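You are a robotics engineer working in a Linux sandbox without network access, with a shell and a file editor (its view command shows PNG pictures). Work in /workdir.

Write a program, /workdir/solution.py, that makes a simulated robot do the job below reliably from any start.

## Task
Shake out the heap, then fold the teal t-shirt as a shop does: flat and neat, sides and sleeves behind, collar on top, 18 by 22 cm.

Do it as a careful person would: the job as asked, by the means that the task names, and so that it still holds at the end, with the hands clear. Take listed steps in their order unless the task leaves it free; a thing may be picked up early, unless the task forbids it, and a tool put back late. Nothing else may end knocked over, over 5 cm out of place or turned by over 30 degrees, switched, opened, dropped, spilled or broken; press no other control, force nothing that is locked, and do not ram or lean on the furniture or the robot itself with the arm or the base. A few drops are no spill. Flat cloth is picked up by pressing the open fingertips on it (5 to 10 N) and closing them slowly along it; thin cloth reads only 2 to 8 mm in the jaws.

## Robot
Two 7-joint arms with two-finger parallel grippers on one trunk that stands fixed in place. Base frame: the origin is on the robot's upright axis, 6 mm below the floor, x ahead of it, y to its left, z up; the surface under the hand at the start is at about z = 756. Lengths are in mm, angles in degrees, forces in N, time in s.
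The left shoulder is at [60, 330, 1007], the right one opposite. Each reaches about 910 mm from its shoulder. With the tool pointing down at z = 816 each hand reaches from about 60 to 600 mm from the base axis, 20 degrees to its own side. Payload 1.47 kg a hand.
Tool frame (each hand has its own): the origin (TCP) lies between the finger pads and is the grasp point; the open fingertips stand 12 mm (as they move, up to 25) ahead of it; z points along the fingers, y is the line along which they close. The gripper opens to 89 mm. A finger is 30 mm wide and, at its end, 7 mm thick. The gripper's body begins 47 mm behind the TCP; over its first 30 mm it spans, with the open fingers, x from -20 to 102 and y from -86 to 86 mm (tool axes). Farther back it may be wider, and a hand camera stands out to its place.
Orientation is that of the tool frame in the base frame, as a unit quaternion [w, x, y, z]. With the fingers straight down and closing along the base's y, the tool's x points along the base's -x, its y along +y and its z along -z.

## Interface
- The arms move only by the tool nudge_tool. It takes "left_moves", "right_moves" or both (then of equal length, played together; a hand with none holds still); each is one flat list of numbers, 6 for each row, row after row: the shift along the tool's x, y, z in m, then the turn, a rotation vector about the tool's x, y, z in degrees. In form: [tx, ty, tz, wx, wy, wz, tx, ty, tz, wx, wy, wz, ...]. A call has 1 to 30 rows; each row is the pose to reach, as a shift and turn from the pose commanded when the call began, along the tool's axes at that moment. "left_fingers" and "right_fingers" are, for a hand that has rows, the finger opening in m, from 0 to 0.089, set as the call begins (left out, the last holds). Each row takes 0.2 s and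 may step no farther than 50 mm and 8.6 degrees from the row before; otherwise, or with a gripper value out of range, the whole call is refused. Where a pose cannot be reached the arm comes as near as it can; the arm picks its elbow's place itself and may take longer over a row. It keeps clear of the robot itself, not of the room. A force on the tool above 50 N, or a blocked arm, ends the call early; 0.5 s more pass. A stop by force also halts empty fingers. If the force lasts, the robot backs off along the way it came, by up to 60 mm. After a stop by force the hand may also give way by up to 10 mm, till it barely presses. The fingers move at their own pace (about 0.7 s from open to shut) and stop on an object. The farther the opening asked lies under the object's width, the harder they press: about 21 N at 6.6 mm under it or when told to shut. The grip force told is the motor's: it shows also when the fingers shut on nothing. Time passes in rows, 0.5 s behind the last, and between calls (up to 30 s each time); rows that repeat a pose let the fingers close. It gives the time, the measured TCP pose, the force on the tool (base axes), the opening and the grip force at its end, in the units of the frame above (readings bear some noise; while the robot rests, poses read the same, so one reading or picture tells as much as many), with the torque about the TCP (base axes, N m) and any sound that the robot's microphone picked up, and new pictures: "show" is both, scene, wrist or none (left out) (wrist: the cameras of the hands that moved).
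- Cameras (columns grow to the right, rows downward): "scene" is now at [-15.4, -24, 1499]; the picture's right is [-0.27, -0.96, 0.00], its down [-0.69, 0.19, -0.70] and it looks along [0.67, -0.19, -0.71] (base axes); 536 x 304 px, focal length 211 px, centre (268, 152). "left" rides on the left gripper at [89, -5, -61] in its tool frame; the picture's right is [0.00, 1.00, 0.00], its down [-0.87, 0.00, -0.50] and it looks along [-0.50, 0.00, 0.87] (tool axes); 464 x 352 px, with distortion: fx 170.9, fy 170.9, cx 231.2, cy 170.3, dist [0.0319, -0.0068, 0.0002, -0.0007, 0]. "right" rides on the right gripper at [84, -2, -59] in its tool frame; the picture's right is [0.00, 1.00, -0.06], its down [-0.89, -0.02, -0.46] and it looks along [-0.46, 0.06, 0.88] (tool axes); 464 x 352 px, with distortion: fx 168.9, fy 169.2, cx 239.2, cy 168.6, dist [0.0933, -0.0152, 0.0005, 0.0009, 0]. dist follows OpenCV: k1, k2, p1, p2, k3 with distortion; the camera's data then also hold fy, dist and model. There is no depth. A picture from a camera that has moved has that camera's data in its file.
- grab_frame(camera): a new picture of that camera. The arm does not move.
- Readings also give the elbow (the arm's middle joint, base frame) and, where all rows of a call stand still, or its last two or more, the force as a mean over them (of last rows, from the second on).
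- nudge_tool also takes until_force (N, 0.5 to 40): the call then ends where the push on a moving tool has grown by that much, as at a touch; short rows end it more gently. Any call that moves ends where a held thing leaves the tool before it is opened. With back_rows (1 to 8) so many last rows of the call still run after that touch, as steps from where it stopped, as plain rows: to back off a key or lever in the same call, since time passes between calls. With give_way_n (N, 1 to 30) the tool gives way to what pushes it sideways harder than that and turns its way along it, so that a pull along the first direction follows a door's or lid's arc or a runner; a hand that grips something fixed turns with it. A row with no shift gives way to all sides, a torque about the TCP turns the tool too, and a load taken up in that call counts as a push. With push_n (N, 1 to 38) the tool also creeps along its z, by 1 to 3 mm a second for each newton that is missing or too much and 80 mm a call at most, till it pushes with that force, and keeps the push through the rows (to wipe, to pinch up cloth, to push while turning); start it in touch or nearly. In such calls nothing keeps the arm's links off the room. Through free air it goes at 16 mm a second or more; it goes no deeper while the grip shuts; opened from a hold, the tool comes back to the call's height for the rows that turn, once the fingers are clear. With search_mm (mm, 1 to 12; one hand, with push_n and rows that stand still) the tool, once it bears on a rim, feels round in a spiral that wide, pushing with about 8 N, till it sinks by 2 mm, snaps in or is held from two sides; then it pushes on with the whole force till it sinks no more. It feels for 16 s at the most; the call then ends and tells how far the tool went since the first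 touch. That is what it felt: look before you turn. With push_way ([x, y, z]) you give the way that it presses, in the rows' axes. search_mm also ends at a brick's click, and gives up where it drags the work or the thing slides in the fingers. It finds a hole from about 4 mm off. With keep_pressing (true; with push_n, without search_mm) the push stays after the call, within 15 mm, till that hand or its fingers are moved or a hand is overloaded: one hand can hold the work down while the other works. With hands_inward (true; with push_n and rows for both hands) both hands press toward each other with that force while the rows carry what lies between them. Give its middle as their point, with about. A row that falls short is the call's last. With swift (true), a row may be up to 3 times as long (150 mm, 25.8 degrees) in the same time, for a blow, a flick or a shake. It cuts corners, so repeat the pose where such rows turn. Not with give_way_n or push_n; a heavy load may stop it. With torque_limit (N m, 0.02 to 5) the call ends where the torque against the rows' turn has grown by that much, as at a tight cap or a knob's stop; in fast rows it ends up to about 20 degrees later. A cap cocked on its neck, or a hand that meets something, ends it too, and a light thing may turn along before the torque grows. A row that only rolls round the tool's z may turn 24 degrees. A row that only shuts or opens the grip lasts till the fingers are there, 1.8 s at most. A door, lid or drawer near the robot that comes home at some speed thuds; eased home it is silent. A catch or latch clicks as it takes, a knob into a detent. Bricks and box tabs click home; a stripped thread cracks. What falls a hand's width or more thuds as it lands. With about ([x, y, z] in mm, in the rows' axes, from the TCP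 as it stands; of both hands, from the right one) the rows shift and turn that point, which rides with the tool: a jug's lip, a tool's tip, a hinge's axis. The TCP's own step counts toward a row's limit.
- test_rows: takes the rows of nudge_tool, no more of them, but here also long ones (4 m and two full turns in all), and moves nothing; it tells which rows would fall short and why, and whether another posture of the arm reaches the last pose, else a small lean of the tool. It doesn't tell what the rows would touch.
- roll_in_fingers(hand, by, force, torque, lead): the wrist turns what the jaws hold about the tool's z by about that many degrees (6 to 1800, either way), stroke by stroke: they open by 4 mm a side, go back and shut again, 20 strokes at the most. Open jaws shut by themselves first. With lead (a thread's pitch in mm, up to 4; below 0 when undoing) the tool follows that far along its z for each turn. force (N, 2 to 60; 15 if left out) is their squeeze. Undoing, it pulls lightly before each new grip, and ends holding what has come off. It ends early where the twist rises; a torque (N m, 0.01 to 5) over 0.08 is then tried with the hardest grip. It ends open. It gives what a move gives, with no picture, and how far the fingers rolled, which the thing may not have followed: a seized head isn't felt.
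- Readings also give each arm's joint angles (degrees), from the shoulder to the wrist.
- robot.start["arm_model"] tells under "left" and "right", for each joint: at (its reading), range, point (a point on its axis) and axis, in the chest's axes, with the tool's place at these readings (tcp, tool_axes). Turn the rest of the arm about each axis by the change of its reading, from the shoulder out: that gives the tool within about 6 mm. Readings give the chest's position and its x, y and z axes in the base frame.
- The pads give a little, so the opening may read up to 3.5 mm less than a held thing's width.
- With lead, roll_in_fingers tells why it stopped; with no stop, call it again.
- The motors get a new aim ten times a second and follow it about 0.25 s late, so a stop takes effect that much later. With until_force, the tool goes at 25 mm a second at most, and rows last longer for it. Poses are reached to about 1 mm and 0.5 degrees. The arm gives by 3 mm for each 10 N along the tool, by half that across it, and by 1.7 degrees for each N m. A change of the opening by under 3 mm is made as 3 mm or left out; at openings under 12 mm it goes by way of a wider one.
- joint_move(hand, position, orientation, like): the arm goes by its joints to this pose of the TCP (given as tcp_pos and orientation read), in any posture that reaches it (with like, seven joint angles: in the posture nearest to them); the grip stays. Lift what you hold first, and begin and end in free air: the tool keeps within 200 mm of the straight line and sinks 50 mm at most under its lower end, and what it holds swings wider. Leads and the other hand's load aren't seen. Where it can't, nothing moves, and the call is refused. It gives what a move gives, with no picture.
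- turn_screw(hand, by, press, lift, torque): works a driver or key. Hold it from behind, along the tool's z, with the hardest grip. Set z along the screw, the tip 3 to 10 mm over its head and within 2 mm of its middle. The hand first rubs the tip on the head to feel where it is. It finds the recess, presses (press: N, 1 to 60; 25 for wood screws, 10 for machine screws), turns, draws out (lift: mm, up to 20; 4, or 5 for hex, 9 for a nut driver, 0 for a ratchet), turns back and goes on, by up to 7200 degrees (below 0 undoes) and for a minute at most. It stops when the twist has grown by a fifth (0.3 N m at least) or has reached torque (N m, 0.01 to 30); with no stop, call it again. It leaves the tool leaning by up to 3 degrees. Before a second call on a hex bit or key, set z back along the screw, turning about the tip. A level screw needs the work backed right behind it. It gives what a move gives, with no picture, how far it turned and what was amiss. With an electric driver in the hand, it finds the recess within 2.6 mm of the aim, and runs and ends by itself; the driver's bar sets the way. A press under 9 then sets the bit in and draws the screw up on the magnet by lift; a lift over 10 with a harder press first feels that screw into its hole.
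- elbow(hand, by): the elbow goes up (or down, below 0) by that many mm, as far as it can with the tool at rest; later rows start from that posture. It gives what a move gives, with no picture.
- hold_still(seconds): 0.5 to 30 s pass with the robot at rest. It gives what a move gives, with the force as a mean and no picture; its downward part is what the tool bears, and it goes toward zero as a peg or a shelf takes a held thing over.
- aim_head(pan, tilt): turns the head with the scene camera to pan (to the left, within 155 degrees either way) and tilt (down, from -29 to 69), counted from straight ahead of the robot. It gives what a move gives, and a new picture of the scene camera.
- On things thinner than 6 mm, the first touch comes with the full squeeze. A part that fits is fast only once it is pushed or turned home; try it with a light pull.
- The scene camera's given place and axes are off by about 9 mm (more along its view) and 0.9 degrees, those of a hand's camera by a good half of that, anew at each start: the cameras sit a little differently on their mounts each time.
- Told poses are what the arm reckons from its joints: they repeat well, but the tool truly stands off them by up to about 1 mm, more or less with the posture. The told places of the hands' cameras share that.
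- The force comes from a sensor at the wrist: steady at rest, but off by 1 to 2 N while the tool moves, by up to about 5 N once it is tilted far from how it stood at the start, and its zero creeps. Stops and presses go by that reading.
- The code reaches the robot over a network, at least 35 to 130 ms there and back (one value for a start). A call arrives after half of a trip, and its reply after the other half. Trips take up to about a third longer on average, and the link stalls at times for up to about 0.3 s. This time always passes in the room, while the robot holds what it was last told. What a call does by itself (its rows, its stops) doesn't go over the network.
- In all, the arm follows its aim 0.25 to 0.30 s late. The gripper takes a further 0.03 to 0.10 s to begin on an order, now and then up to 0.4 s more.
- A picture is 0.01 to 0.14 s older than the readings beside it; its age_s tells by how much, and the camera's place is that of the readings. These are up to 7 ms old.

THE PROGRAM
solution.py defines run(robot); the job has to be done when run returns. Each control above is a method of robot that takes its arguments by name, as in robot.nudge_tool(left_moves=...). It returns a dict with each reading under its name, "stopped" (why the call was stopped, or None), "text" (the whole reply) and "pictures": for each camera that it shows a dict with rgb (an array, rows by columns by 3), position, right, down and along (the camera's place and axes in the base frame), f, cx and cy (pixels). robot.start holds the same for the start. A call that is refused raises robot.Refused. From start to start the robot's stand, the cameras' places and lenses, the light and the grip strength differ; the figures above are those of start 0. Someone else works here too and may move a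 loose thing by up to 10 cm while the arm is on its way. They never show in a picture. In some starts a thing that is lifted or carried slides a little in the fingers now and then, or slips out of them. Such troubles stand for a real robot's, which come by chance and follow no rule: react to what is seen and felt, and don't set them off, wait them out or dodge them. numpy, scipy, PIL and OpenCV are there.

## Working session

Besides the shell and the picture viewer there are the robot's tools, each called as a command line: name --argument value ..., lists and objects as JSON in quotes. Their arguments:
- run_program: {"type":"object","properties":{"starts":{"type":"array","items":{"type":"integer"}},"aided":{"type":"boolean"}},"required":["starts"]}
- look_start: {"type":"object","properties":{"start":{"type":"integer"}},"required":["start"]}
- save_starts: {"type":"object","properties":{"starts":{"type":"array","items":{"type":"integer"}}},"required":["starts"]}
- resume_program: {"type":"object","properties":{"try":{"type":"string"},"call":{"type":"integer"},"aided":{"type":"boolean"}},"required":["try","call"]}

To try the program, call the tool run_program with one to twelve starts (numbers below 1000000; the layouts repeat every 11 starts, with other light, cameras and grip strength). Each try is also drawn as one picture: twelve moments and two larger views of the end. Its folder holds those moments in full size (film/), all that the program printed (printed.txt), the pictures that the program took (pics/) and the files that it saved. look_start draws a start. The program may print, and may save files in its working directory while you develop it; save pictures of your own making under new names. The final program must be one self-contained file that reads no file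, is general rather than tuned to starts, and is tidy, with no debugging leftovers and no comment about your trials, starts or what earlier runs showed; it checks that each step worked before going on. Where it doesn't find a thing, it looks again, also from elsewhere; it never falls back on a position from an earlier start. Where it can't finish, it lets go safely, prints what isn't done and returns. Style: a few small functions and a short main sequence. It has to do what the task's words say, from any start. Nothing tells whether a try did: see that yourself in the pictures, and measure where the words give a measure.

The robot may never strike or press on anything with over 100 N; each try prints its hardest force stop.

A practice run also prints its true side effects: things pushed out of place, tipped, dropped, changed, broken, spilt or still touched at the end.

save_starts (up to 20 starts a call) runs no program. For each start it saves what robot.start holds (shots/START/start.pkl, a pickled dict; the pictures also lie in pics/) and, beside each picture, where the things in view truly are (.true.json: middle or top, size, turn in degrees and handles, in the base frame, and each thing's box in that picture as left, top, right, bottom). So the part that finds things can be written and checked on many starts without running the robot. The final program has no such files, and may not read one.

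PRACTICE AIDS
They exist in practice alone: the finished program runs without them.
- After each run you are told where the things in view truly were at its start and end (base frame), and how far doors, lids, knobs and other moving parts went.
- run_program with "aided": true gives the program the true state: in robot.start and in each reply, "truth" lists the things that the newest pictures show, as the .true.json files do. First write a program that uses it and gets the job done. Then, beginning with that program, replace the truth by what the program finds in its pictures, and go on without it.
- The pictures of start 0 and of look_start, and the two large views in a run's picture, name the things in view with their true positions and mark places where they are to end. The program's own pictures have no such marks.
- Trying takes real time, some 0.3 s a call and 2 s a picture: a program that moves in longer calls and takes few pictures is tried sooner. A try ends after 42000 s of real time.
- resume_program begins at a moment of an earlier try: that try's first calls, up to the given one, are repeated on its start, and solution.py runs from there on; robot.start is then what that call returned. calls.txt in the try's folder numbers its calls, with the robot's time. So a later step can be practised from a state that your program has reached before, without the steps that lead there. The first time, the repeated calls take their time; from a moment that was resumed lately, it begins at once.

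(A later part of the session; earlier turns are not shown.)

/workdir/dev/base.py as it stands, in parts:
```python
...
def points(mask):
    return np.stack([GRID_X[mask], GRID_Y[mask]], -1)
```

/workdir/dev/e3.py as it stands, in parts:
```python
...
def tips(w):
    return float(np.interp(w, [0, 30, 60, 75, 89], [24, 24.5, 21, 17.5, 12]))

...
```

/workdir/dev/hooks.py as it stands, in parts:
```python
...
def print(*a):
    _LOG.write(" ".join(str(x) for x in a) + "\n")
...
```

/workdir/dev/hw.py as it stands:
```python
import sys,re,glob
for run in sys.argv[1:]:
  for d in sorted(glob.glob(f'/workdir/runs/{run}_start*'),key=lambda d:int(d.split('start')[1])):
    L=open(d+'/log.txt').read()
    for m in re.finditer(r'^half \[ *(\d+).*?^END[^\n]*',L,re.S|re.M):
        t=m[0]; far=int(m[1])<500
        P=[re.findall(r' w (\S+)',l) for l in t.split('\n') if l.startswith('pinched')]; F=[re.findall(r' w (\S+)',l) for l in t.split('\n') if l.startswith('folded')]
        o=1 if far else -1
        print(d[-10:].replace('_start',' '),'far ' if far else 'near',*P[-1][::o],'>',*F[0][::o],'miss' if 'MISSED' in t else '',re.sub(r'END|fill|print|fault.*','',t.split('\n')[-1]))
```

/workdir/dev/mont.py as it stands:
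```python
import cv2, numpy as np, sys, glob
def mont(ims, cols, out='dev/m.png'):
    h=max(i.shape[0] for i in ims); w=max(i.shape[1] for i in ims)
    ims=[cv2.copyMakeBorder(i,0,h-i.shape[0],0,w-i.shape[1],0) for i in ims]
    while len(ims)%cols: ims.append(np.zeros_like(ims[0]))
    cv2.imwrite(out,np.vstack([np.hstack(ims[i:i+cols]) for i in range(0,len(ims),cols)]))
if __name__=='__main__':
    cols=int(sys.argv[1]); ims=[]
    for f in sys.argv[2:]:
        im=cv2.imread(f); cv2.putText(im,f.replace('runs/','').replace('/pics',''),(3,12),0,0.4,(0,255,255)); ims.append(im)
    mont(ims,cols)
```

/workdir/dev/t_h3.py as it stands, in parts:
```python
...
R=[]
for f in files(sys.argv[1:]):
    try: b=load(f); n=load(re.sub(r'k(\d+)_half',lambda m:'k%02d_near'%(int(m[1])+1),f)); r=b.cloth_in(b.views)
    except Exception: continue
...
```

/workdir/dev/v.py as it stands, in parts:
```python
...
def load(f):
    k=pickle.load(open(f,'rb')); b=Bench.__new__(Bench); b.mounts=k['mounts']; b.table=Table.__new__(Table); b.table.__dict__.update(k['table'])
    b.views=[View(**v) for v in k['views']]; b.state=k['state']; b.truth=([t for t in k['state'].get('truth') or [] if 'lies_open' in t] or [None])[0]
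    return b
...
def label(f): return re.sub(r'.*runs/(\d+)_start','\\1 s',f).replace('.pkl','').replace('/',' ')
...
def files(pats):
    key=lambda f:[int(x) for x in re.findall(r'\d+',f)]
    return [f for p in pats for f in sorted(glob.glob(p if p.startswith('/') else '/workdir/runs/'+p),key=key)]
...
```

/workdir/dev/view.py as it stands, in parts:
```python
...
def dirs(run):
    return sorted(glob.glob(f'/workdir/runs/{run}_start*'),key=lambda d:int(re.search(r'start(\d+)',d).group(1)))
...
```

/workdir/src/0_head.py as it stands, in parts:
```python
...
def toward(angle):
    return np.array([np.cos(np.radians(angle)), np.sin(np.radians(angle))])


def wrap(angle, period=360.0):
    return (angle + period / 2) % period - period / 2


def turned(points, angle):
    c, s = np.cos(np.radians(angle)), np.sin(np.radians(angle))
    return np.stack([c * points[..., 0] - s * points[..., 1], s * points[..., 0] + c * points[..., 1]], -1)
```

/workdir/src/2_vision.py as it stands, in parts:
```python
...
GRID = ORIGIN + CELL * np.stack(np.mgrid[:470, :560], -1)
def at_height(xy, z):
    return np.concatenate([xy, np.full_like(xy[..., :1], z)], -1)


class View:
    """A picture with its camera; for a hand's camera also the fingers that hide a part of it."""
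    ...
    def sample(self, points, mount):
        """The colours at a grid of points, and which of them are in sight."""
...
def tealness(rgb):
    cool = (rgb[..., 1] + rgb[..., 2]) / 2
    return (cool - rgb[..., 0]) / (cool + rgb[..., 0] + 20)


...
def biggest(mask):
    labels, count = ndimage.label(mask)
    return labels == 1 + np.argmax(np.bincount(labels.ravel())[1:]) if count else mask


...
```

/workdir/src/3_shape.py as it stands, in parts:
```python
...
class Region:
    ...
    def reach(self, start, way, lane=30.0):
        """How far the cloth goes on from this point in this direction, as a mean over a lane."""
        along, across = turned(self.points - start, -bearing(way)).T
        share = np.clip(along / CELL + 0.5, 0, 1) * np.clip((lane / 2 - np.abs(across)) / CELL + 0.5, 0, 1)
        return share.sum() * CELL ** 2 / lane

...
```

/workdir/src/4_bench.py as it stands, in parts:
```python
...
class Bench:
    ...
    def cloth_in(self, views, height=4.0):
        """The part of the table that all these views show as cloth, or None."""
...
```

View /workdir/dev/m.png

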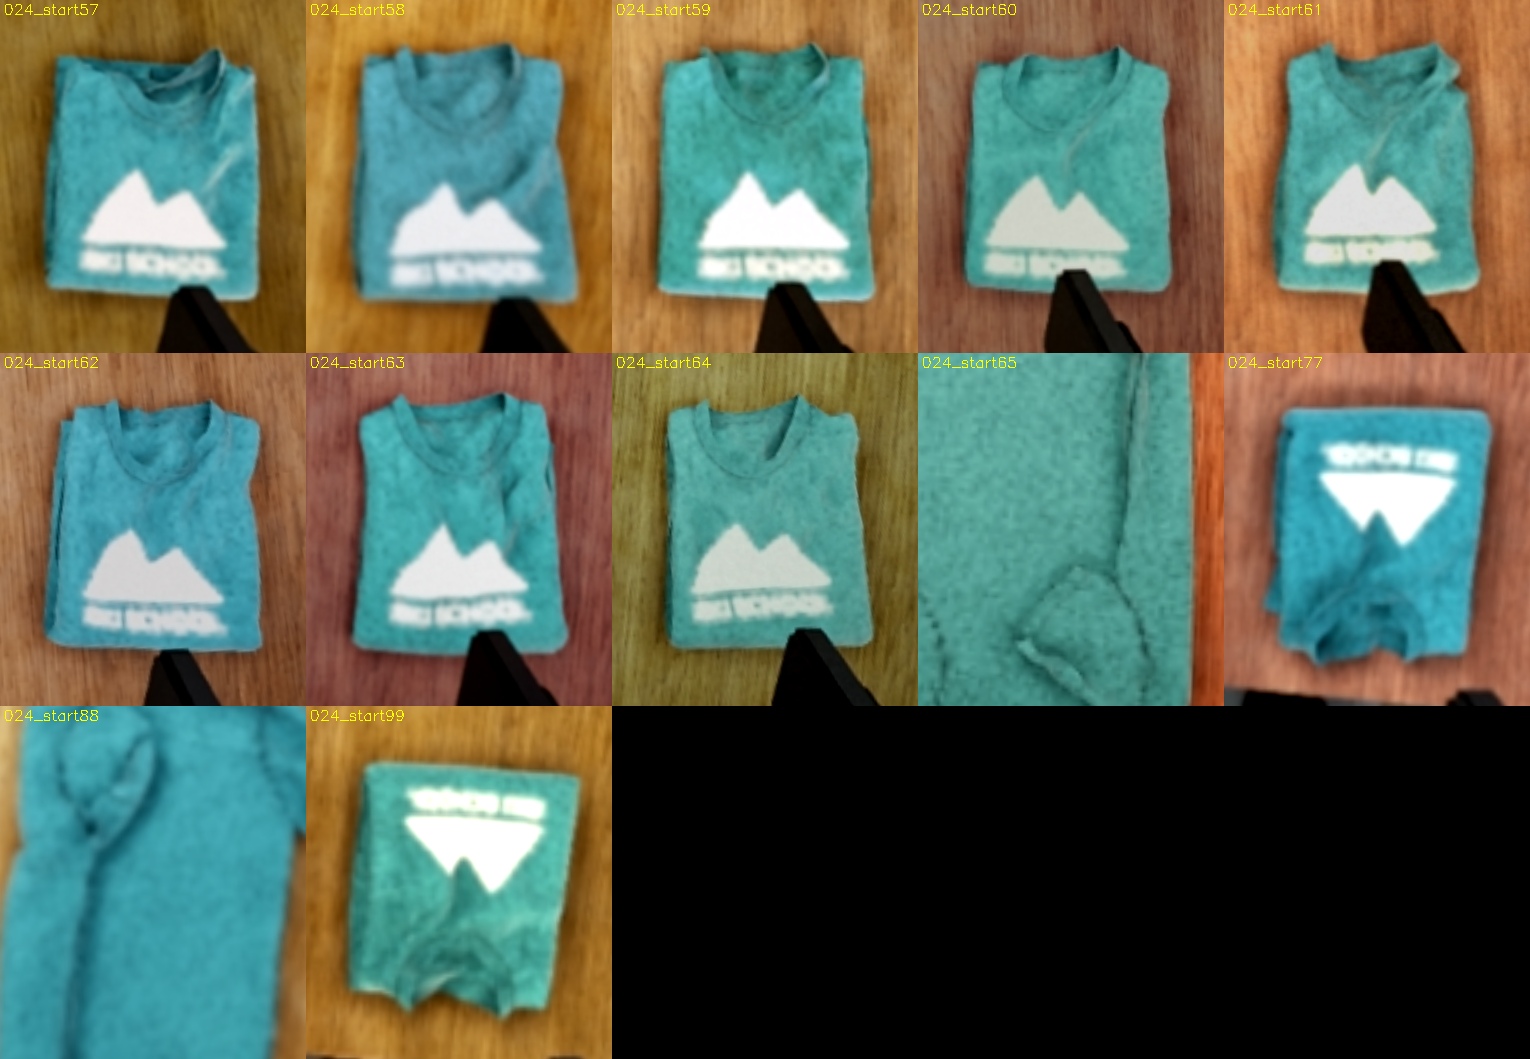

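```bash
cd /workdir && for s in 65 88; do echo == $s; cat runs/024_start$s/printed.txt; ls -l --time-style=full-iso runs/024_start$s runs/024_start$s/pics | tail -12; done; for d in runs/024_start*; do echo $d $(stat -c %y $d/printed.txt) $(ls -t $d/pics | head -1) $(stat -c %y $d/pics/$(ls -t $d/pics | head -1)); done; for d in runs/*; do [ -f $d/film.png ] || echo nofilm $d; done; free -g; nproc
```

```text
== 65
-rw-r--r-- 1 agent agent    275 1970-01-01 00:00:00.000000000 +0000 114_left.json
-rw-r--r-- 1 agent agent 241327 1970-01-01 00:00:00.000000000 +0000 114_left.png
-rw-r--r-- 1 agent agent    279 1970-01-01 00:00:00.000000000 +0000 115_right.json
-rw-r--r-- 1 agent agent 242425 1970-01-01 00:00:00.000000000 +0000 115_right.png
-rw-r--r-- 1 agent agent    277 1970-01-01 00:00:00.000000000 +0000 129_left.json
-rw-r--r-- 1 agent agent 235238 1970-01-01 00:00:00.000000000 +0000 129_left.png
-rw-r--r-- 1 agent agent    279 1970-01-01 00:00:00.000000000 +0000 130_right.json
-rw-r--r-- 1 agent agent 239312 1970-01-01 00:00:00.000000000 +0000 130_right.png
-rw-r--r-- 1 agent agent    276 1970-01-01 00:00:00.000000000 +0000 142_left.json
-rw-r--r-- 1 agent agent 237244 1970-01-01 00:00:00.000000000 +0000 142_left.png
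-rw-r--r-- 1 agent agent    278 1970-01-01 00:00:00.000000000 +0000 143_right.json
-rw-r--r-- 1 agent agent 240155 1970-01-01 00:00:00.000000000 +0000 143_right.png
== 88
-rw-r--r-- 1 agent agent    280 1970-01-01 00:00:00.000000000 +0000 140_left.json
-rw-r--r-- 1 agent agent 209988 1970-01-01 00:00:00.000000000 +0000 140_left.png
-rw-r--r-- 1 agent agent    278 1970-01-01 00:00:00.000000000 +0000 141_right.json
-rw-r--r-- 1 agent agent 245818 1970-01-01 00:00:00.000000000 +0000 141_right.png
-rw-r--r-- 1 agent agent    280 1970-01-01 00:00:00.000000000 +0000 152_left.json
-rw-r--r-- 1 agent agent 210007 1970-01-01 00:00:00.000000000 +0000 152_left.png
-rw-r--r-- 1 agent agent    278 1970-01-01 00:00:00.000000000 +0000 153_right.json
-rw-r--r-- 1 agent agent 248095 1970-01-01 00:00:00.000000000 +0000 153_right.png
-rw-r--r-- 1 agent agent    279 1970-01-01 00:00:00.000000000 +0000 155_left.json
-rw-r--r-- 1 agent agent 211709 1970-01-01 00:00:00.000000000 +0000 155_left.png
-rw-r--r-- 1 agent agent    279 1970-01-01 00:00:00.000000000 +0000 156_right.json
-rw-r--r-- 1 agent agent 249307 1970-01-01 00:00:00.000000000 +0000 156_right.png
runs/024_start57 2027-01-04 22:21:08.174845474 +0000 000_left.json 1970-01-01 00:00:00.000000000 +0000
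runs/024_start58 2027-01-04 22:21:41.386847062 +0000 000_left.json 1970-01-01 00:00:00.000000000 +0000
runs/024_start59 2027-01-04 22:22:59.282850786 +0000 000_left.json 1970-01-01 00:00:00.000000000 +0000
runs/024_start60 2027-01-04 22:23:44.328109210 +0000 000_left.json 1970-01-01 00:00:00.000000000 +0000
runs/024_start61 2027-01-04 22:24:00.098853693 +0000 000_left.json 1970-01-01 00:00:00.000000000 +0000
runs/024_start62 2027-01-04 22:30:06.154871193 +0000 000_left.json 1970-01-01 00:00:00.000000000 +0000
runs/024_start63 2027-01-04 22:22:23.194849061 +0000 000_left.json 1970-01-01 00:00:00.000000000 +0000
runs/024_start64 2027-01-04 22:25:38.906858417 +0000 000_left.json 1970-01-01 00:00:00.000000000 +0000
runs/024_start65 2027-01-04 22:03:27.492531687 +0000 000_left.json 1970-01-01 00:00:00.000000000 +0000
runs/024_start77 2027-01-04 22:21:49.282847439 +0000 000_left.json 1970-01-01 00:00:00.000000000 +0000
runs/024_start88 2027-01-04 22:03:31.612787925 +0000 000_left.json 1970-01-01 00:00:00.000000000 +0000
runs/024_start99 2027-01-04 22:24:47.450855957 +0000 000_left.json 1970-01-01 00:00:00.000000000 +0000
nofilm runs/024_start65
nofilm runs/024_start88
               total        used        free      shared  buff/cache   available
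Mem:               3           0           3           0           0           3
Swap:              0           0           0
2
```

View /workdir/runs/024_start57/film.png

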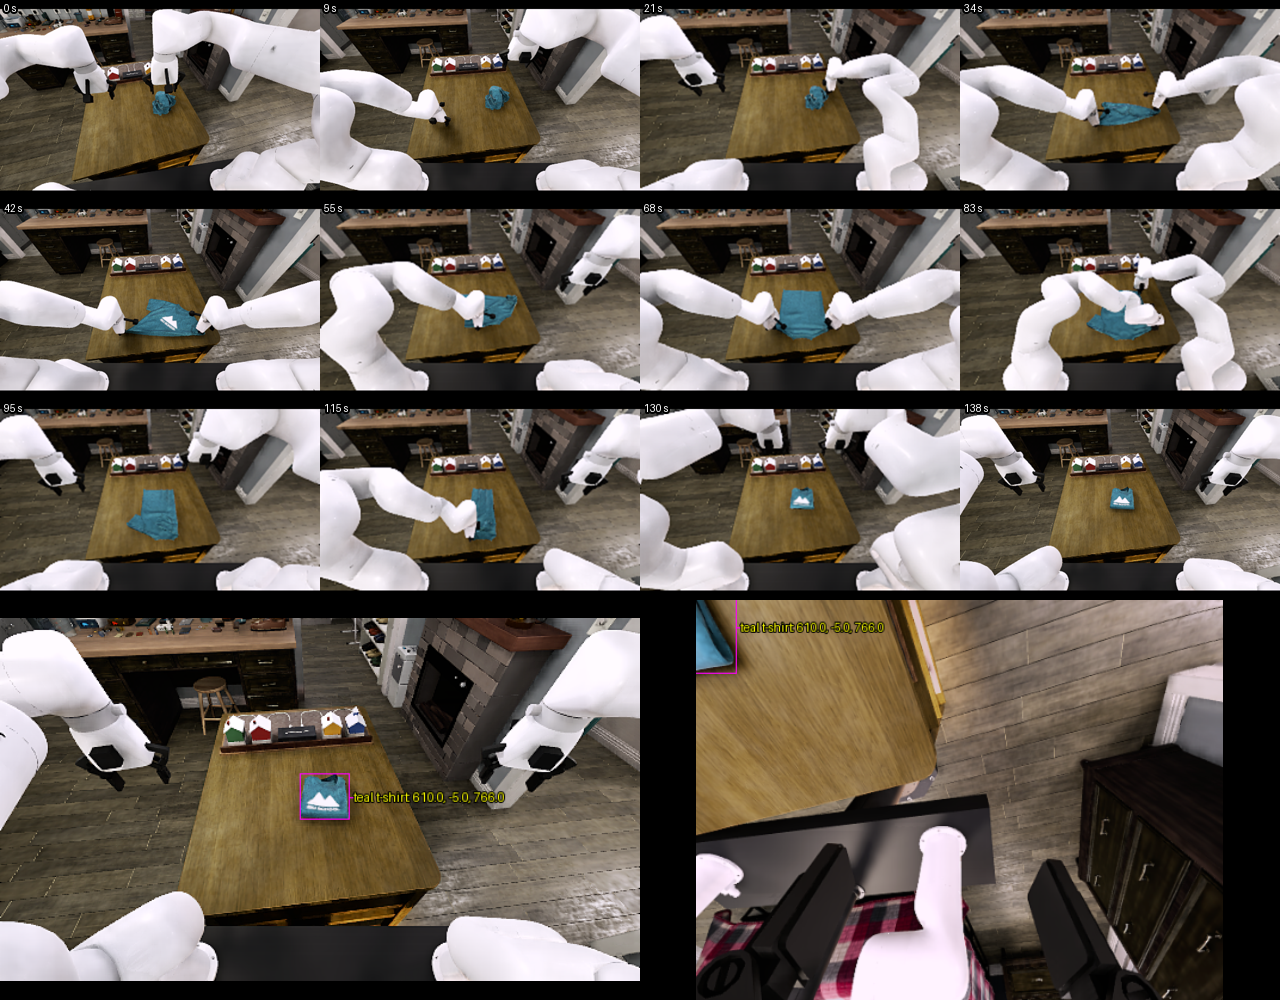

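```bash
cd /workdir && python - <<'E'
import sys,json; sys.path.insert(0,'/workdir/dev')
from v import *
b=load('runs/023_start16/k13_near.pkl'); print(b.truth, b.table.z)
T=[]
def view(j):
    p=json.load(open(j)); p={k:(np.array(v,float) if isinstance(v,list) else v) for k,v in p.items()}
    p['rgb']=cv2.imread(j[:-4]+'png')[...,::-1]; return View(p)
for s in (62,65,88):
    js=sorted(glob.glob(f'runs/024_start{s}/pics/*_left.json'))[3:]
    row=[]
    for j in js:
        n=int(j.split('/')[-1][:3])
        if not glob.glob(f'runs/024_start{s}/pics/{n+1:03d}_right.json'): continue
        X,Y=np.meshgrid(np.arange(820,200,-3.6),np.arange(310,-310,-3.6),indexing='ij')
        rgb,seen=view(j).sample(at_height(np.stack([X,Y],-1),760.),np.zeros(6)); im=rgb.astype(np.uint8)[...,::-1].copy()
        cv2.putText(im,f'{s} {n}',(3,14),0,0.5,(0,255,255)); row.append(im)
    row=row[:9]; T+=row+[np.zeros_like(row[0])]*(9-len(row))
mont(T,9,'dev/m.png')
E
grep -h "^fit" runs/02[0-3]_start*/log.txt | awk '$2<2.5{print $5}' | sort | uniq -c | awk '{printf "%s:%s ",$2,$1}'
```

```text
{'name': 'teal t-shirt', 'centre': [630.0, -13.0, 761.0], 'corners': [[538.0, -89.0, 763.0], [716.0, -98.0, 758.0], [741.0, 58.0, 761.0], [544.0, 79.0, 768.0]], 'top_z': 803.0, 'own_corners': [[727.0, 4.0, 762.0], [711.0, -44.0, 755.0], [645.0, 23.0, 763.0], [630.0, -82.0, 756.0]], 'lies_open': 0.24, 'neck': [733.0, -12.0, 771.0]} 747.2000960473514
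0.952:1 0.959:2 0.962:1 0.963:1 0.964:2 0.966:2 0.967:1 0.968:2 0.969:1 0.970:1 0.971:4 0.972:7 0.973:5 0.974:2 0.975:1 0.976:2 0.977:4 0.978:4 0.979:2 0.980:4 0.981:1 0.982:4 0.983:2 0.984:2 0.987:2 0.988:3 0.989:1 0.990:1 
```

View /workdir/dev/m.png

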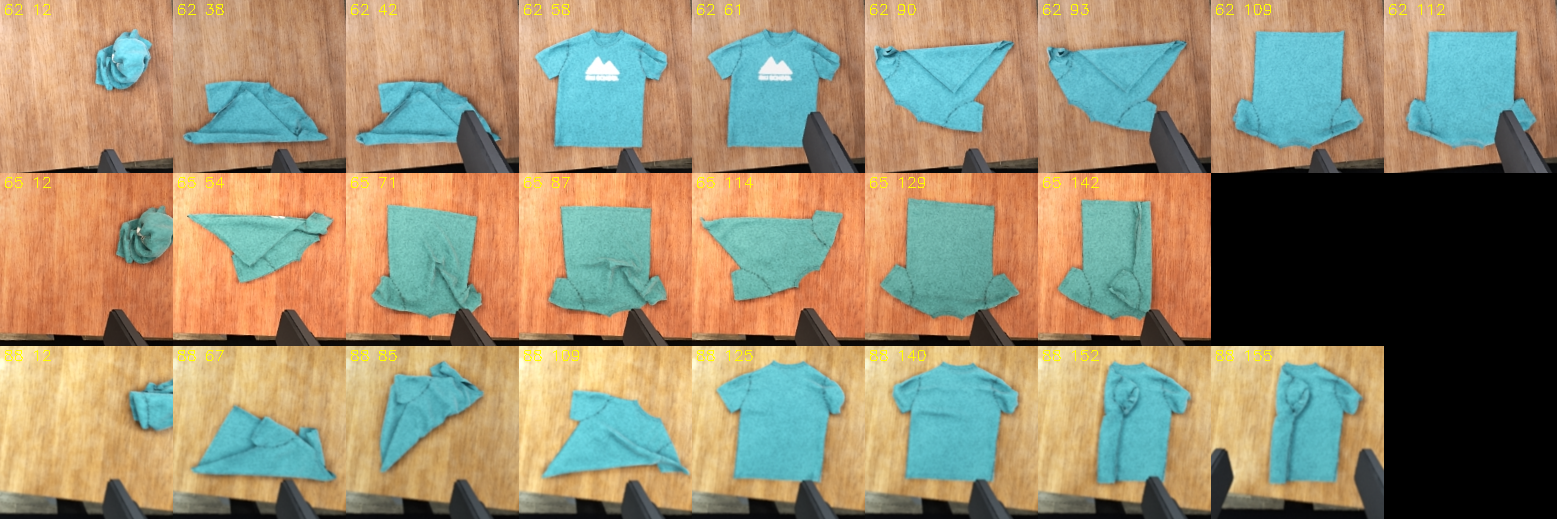

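```bash
cd /workdir && cat > dev/col.py <<'E'
"""usage: col.py COLS dirs... -> collar end from both last near views (pics/)"""
import sys,json; sys.path.insert(0,'/workdir/dev')
from v import *
def view(j):
    p=json.load(open(j)); p={k:(np.array(v,float) if isinstance(v,list) else v) for k,v in p.items()}
    p['rgb']=cv2.imread(j[:-4]+'png')[...,::-1]; return View(p)
T=[]
for d in files(sys.argv[2:]):
    L=sorted(glob.glob(d+'/pics/*_left.json')); R=sorted(glob.glob(d+'/pics/*_right.json'))
    rgb,seen=view(L[-2]).sample(at_height(GRID,775.),np.zeros(6))
    c=GRID[biggest(ndimage.binary_fill_holes(seen&(tealness(rgb)>0.14)&(GRID[...,0]<850)&(np.abs(GRID[...,1])<300)))].mean(0)
    X,Y=np.meshgrid(np.arange(c[0]+135,c[0]-5,-0.6),np.arange(c[1]+115,c[1]-115,-0.6),indexing='ij')
    for j in (L[-1],R[-1]):
        rgb,seen=view(j).sample(at_height(np.stack([X,Y],-1),775.),np.zeros(6))
        m=np.median(rgb[tealness(rgb)>0.15],axis=0); im=np.clip(138+(rgb/m.mean()*110-110)*1.7,0,255).astype(np.uint8)[...,::-1].copy()
        cv2.putText(im,d.split('runs/')[1],(3,14),0,0.5,(0,255,255)); T.append(im)
mont(T,int(sys.argv[1]),'/workdir/dev/m.png')
E
python dev/col.py 4 024_start57 024_start61 023_start16 023_start17 024_start59 024_start64
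```

```text
(no output)
```

View /workdir/dev/m.png

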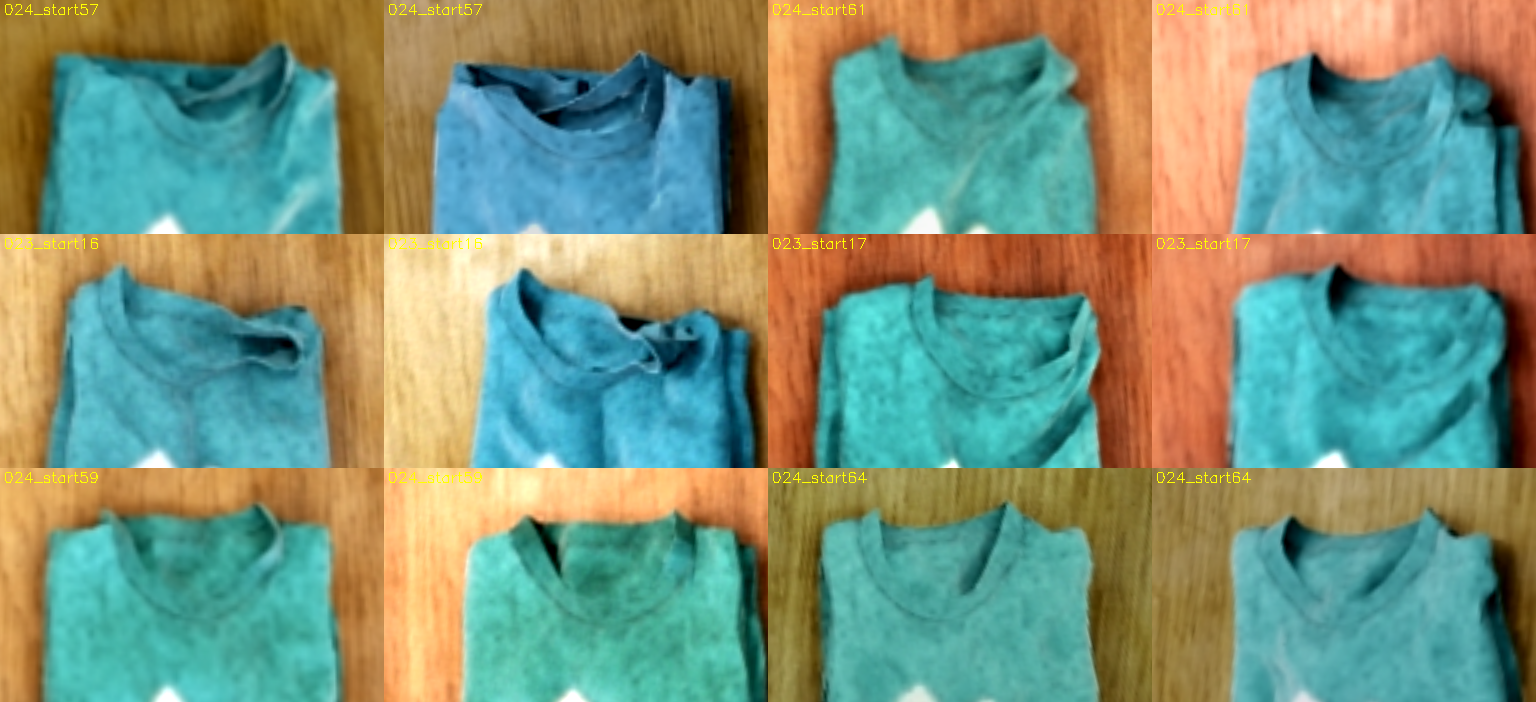

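```bash
cd /workdir && cat > dev/tips.py <<'E'
import sys,json; sys.path.insert(0,'/workdir/dev')
from v import *
def view(j,hand):
    p=json.load(open(j)); p={k:(np.array(v,float) if isinstance(v,list) else v) for k,v in p.items()}
    p['rgb']=cv2.imread(j[:-4]+'png')[...,::-1]; return View(p)
out=[]
for f in files(['019_start*/k*_half.pkl','02*_start*/k*_half.pkl']):
    b=load(f); cloth=b.cloth_in(b.views)
    if not cloth or cloth.print_area<5000: continue
    nf=re.sub(r"k(\d+)_half",lambda m:"k%02d_near"%(int(m[1])+1),f)
    if not glob.glob(nf): continue
    nb=load(nf); c=cloth.points.mean(0)
    _,sides,angle=cv2.minAreaRect(cloth.points.astype(np.float32))
    along=toward(wrap(angle,90)+(0 if c[0]>500 else 180))
    r={}
    for name,cl in (('far',cloth),('near',b.cloth_in(nb.views,14)),('far14',b.cloth_in(b.views,14))):
        ys=np.arange(-90,91,3.); r[name]=np.array([cl.reach(c+y*turned(along,90),along,6) for y in ys])
    A,B=np.meshgrid(np.arange(135,25,-1.25),np.arange(110,-110,-1.25),indexing='ij'); P=c+A[...,None]*along+B[...,None]*turned(along,90)
    v=nb.views[0] if c[0]>500 else b.views[0]
    rgb,seen=v.sample(at_height(P,b.table.z+20),b.mounts[v.hand])
    m=np.median(rgb[tealness(rgb)>0.15],axis=0); im=np.clip(138+(rgb/m.mean()*110-110)*1.7,0,255).astype(np.uint8)[...,::-1].copy()
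    out.append(dict(f=label(f)[:8],far=c[0]<500,h=b.truth and b.truth['top_z']-b.table.z,im=im,**r))
pickle.dump(out,open('/workdir/dev/tips.pkl','wb')); print(len(out))
E
python dev/tips.py; cat > dev/tips2.py <<'E'
import sys,pickle,numpy as np,cv2; sys.path.insert(0,'/workdir/dev')
from mont import mont
O=pickle.load(open('/workdir/dev/tips.pkl','rb')); ys=np.arange(-90,91,3.)
def score(p):
    s=[]
    for side in (1,-1):
        at=side*np.arange(36,70,3.); f=lambda y:np.interp(y,ys,p)
        s.append((f(at)-np.mean([f(side*y) for y in (-9,0,9,18)])).max())
    return s
for o in O: o['s']=score(o[sys.argv[1]])
O.sort(key=lambda o:min(o['s'])); T=[]
for o in O:
    im=o['im'].copy(); cv2.putText(im,'%s%s %d %d'%(o['f'][1:],'F' if o['far'] else '',*o['s'])+(' h%d'%o['h'] if o['h'] else ''),(2,84),0,0.42,(0,0,0),1); T.append(im)
mont(T,9,'/workdir/dev/m.png')
E
python dev/tips2.py far14
```

```text
Traceback (most recent call last):
  File "/workdir/dev/tips.py", line 22, in <module>
    out.append(dict(f=label(f)[:8],far=c[0]<500,h=b.truth and b.truth['top_z']-b.table.z,im=im,**r))
               ~~~~^^^^^^^^^^^^^^^^^^^^^^^^^^^^^^^^^^^^^^^^^^^^^^^^^^^^^^^^^^^^^^^^^^^^^^^^^^^^^^^^
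TypeError: dict() got multiple values for keyword argument 'far'
Traceback (most recent call last):
  File "/workdir/dev/tips2.py", line 3, in <module>
    O=pickle.load(open('/workdir/dev/tips.pkl','rb')); ys=np.arange(-90,91,3.)
                  ~~~~^^^^^^^^^^^^^^^^^^^^^^^^^^^^^^
FileNotFoundError: [Errno 2] No such file or directory: '/workdir/dev/tips.pkl'
```

View /workdir/dev/m.png

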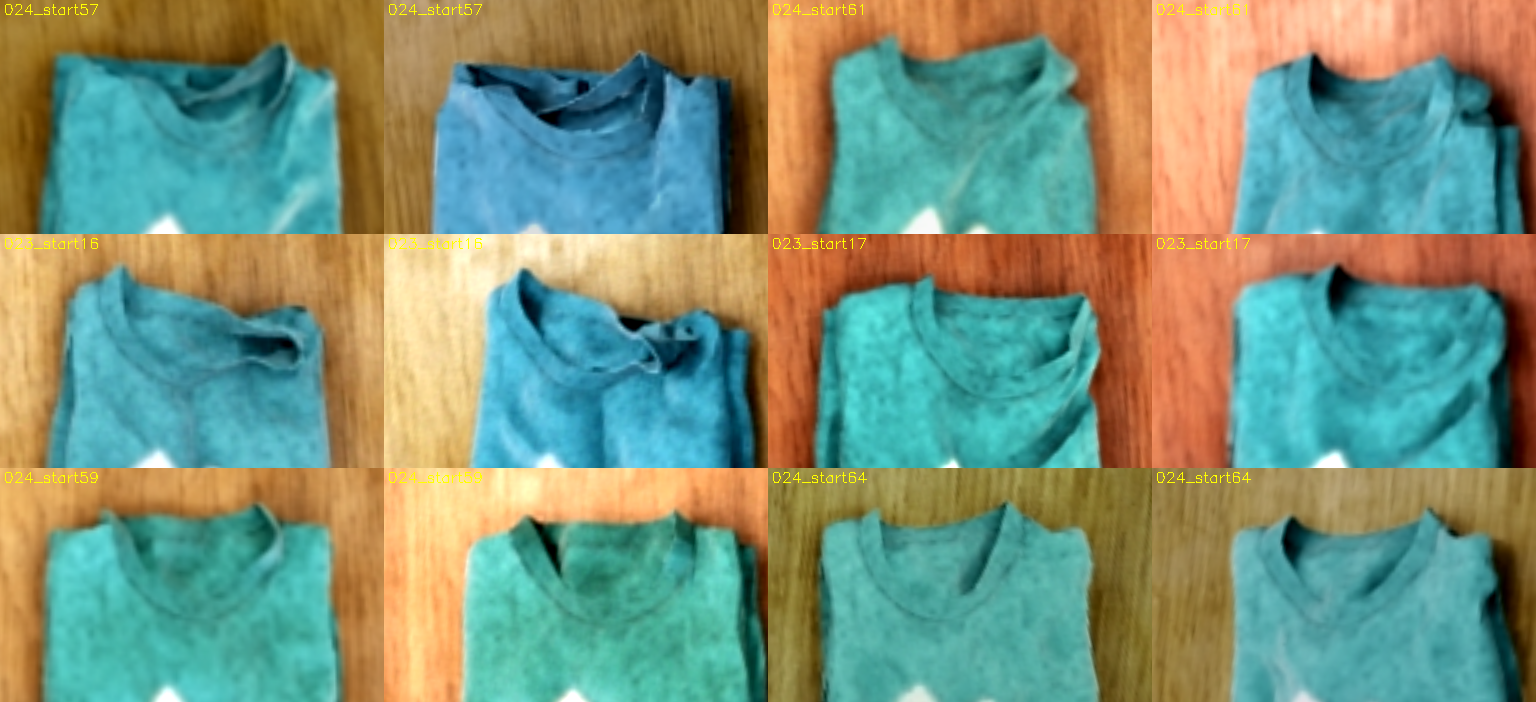

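```bash
cd /workdir && sed -i "s/(('far',cloth)/(('far4',cloth)/" dev/tips.py && python dev/tips.py && python dev/tips2.py far14
```

```text
70
```

View /workdir/dev/m.png

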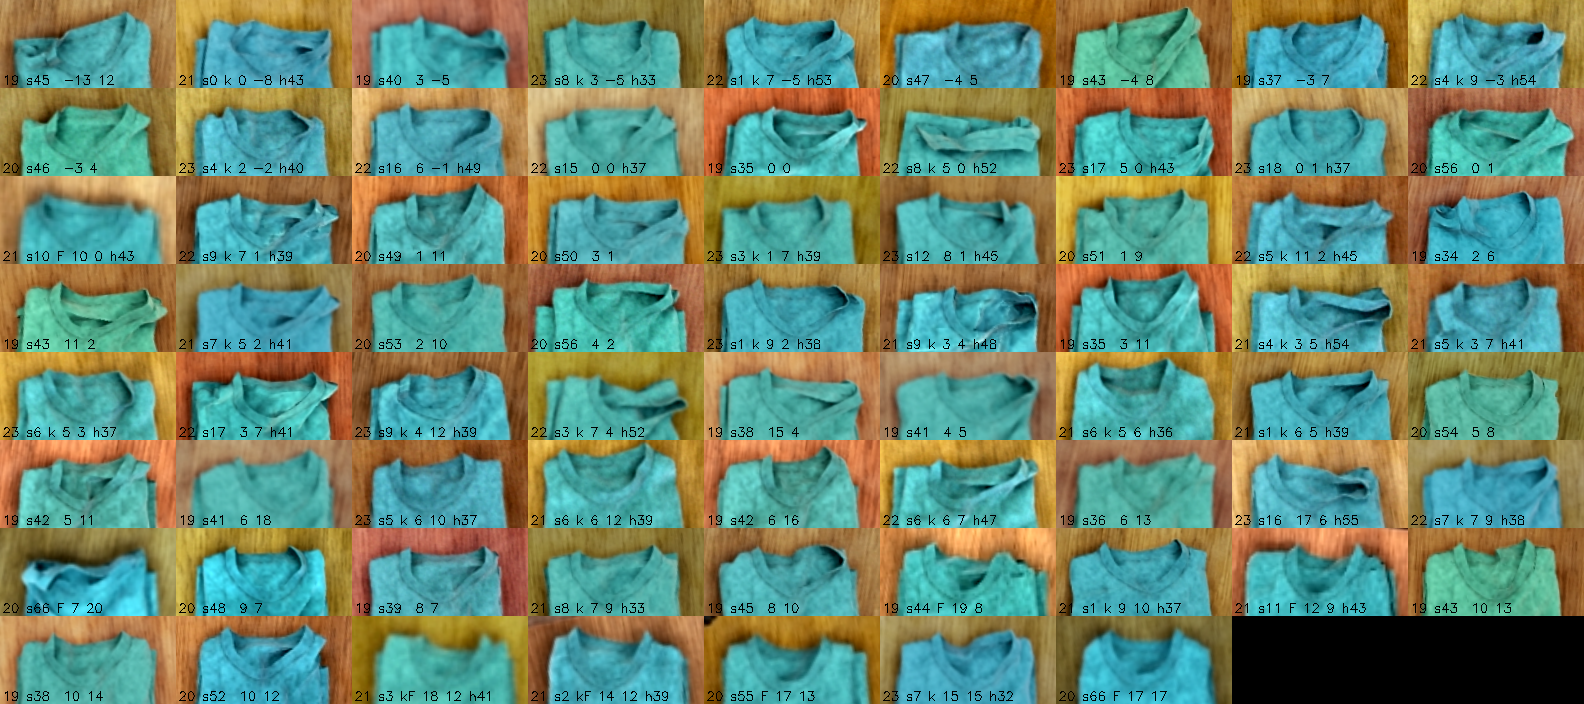

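```bash
cd /workdir && cat > dev/tips3.py <<'E'
import sys,pickle,numpy as np,cv2; sys.path.insert(0,'/workdir/dev')
from mont import mont
O=pickle.load(open('/workdir/dev/tips.pkl','rb')); ys=np.arange(-90,91,3.)
tpl=lambda y:np.interp(np.abs(y),[0,30,50,60,137],[202,204,212,203,168])
def score(p):
    best=None
    for off in range(-12,13,2):
      for k in (0.92,1.0,1.08):
        at=np.arange(-69,70,3.); r=np.interp(at+off,ys,p)-tpl(at/k)
        c=np.polyfit(at,r,1); e=np.sqrt(np.mean((r-np.polyval(c,at))**2))
        if best is None or e<best[0]: best=(e,off)
    return best
for o in O: o['s']=score(o['far14' if o['far'] else sys.argv[1]])
O.sort(key=lambda o:-o['s'][0]); T=[]
for o in O:
    im=o['im'].copy(); cv2.putText(im,'%s%s %.1f %d'%(o['f'][1:7],'F' if o['far'] else '',*o['s'])+(' h%d'%o['h'] if o['h'] else ''),(2,84),0,0.42,(0,0,0),1)
    for y,p in zip(ys,o['far14' if o['far'] else sys.argv[1]]): 
        i=int((135-p)/1.25)
        if 0<=i<88: im[i,int((110-y)/1.25)]=(0,0,255)
    T.append(im)
mont(T,9,'/workdir/dev/m.png')
E
python dev/tips3.py near
```

```text
(no output)
```

View /workdir/dev/m.png

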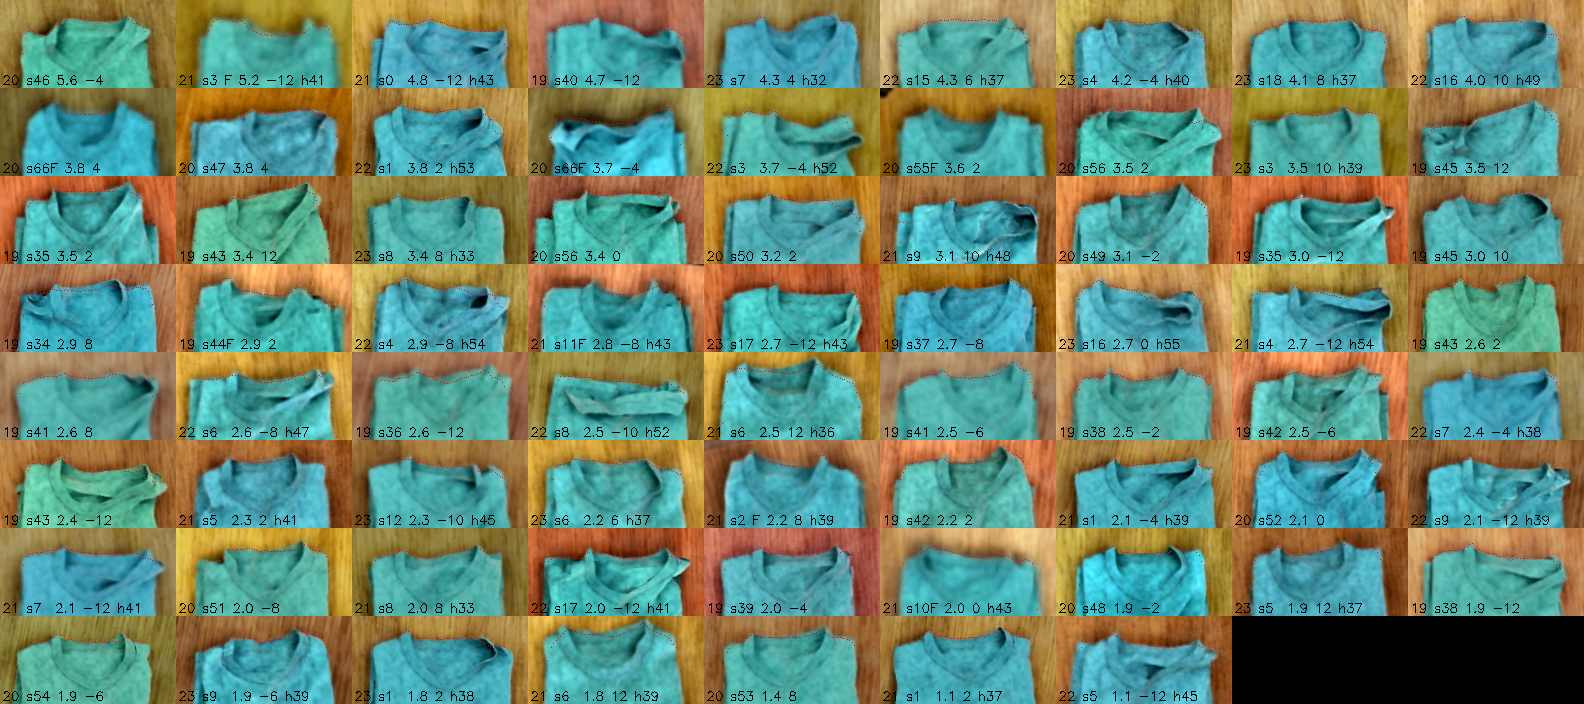

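```bash
cd /workdir; tail -22 runs/024_start57/calls.txt | cut -c1-170; python dev/hw.py 023; python - <<'E'
import sys,json; sys.path.insert(0,'/workdir/dev')
from v import *
def view(j):
    p=json.load(open(j)); p={k:(np.array(v,float) if isinstance(v,list) else v) for k,v in p.items()}
    p['rgb']=cv2.imread(j[:-4]+'png')[...,::-1]; return View(p)
T=[]
for s in (57,58,59,60,61,62,63,64):
    js=sorted(glob.glob(f'runs/024_start{s}/pics/*_left.json'))
    for j in js[::-1]:
        rgb,seen=view(j).sample(at_height(GRID,765.),np.zeros(6)); P=GRID[biggest(seen&(tealness(rgb)>0.14)&(GRID[...,0]<850)&(np.abs(GRID[...,1])<300))]
        if np.ptp(P[:,0])>350: break
    c=P[P[:,0]<P[:,0].min()+100].mean(0)
    X,Y=np.meshgrid(np.arange(c[0]+140,c[0]-75,-0.8),np.arange(c[1]+120,c[1]-120,-0.8),indexing='ij')
    rgb,seen=view(j).sample(at_height(np.stack([X,Y],-1),765.),np.zeros(6))
    m=np.median(rgb[tealness(rgb)>0.15],axis=0); im=np.clip(138+(rgb/m.mean()*110-110)*1.9,0,255).astype(np.uint8)[...,::-1].copy()
    cv2.putText(im,f'{s}',(3,14),0,0.5,(0,255,255)); T.append(im)
mont(T,4,'dev/m.png')
E
```

```text
63 103.8 s nudge_tool
64 105.9 s nudge_tool
65 107.7 s nudge_tool
66 108.5 s nudge_tool
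67 111.2 s nudge_tool
68 111.3 s grab_frame
69 111.3 s grab_frame
70 115.1 s nudge_tool
71 117.1 s nudge_tool
72 119.0 s nudge_tool
73 120.8 s nudge_tool
74 122.9 s nudge_tool
75 125.3 s nudge_tool
76 127.6 s nudge_tool
77 130.1 s nudge_tool
78 130.1 s grab_frame
79 130.2 s grab_frame
80 132.7 s joint_move
81 135.4 s nudge_tool
82 135.4 s grab_frame
83 135.5 s grab_frame
84 138.4 s nudge_tool
023 1 near 5.5 3.5 > 5.2 3.5   224 x 184  0.93  8596 h 32 
023 3 near 4.1 5.5 > 4.1 5.2   212 x 175  0.93  9972 h 38 
023 4 near 4.8 4.0 > 4.0 4.0   212 x 174  0.94  9956 h 38 
023 5 near 5.2 3.6 > 4.3 3.6   224 x 178  0.91  9144 h 34 
023 6 near 3.9 4.5 > 3.9 3.9   218 x 181  0.92  9592 h 36 
023 7 near 7.1 6.0 > 3.9 5.5   222 x 189  0.92  9156 h 33 
023 8 near 4.9 5.9 > 4.5 3.5   213 x 179  0.94  9404 h 30 
023 9 near 4.0 4.8 > 3.5 4.4   223 x 178  0.92  9548 h 38 
23 12 near 4.3 4.3 > 4.3 4.3   218 x 179  0.93  9360 h 42 
23 16 near 7.0 3.8 > 4.8 3.8   215 x 179  0.88  9424 h 39 
23 17 near 6.8 3.7 > 5.4 3.7   214 x 172  0.95  8976 h 39 
23 18 near 5.7 4.7 > 4.4 4.7   216 x 183  0.93  9236 h 34 
```

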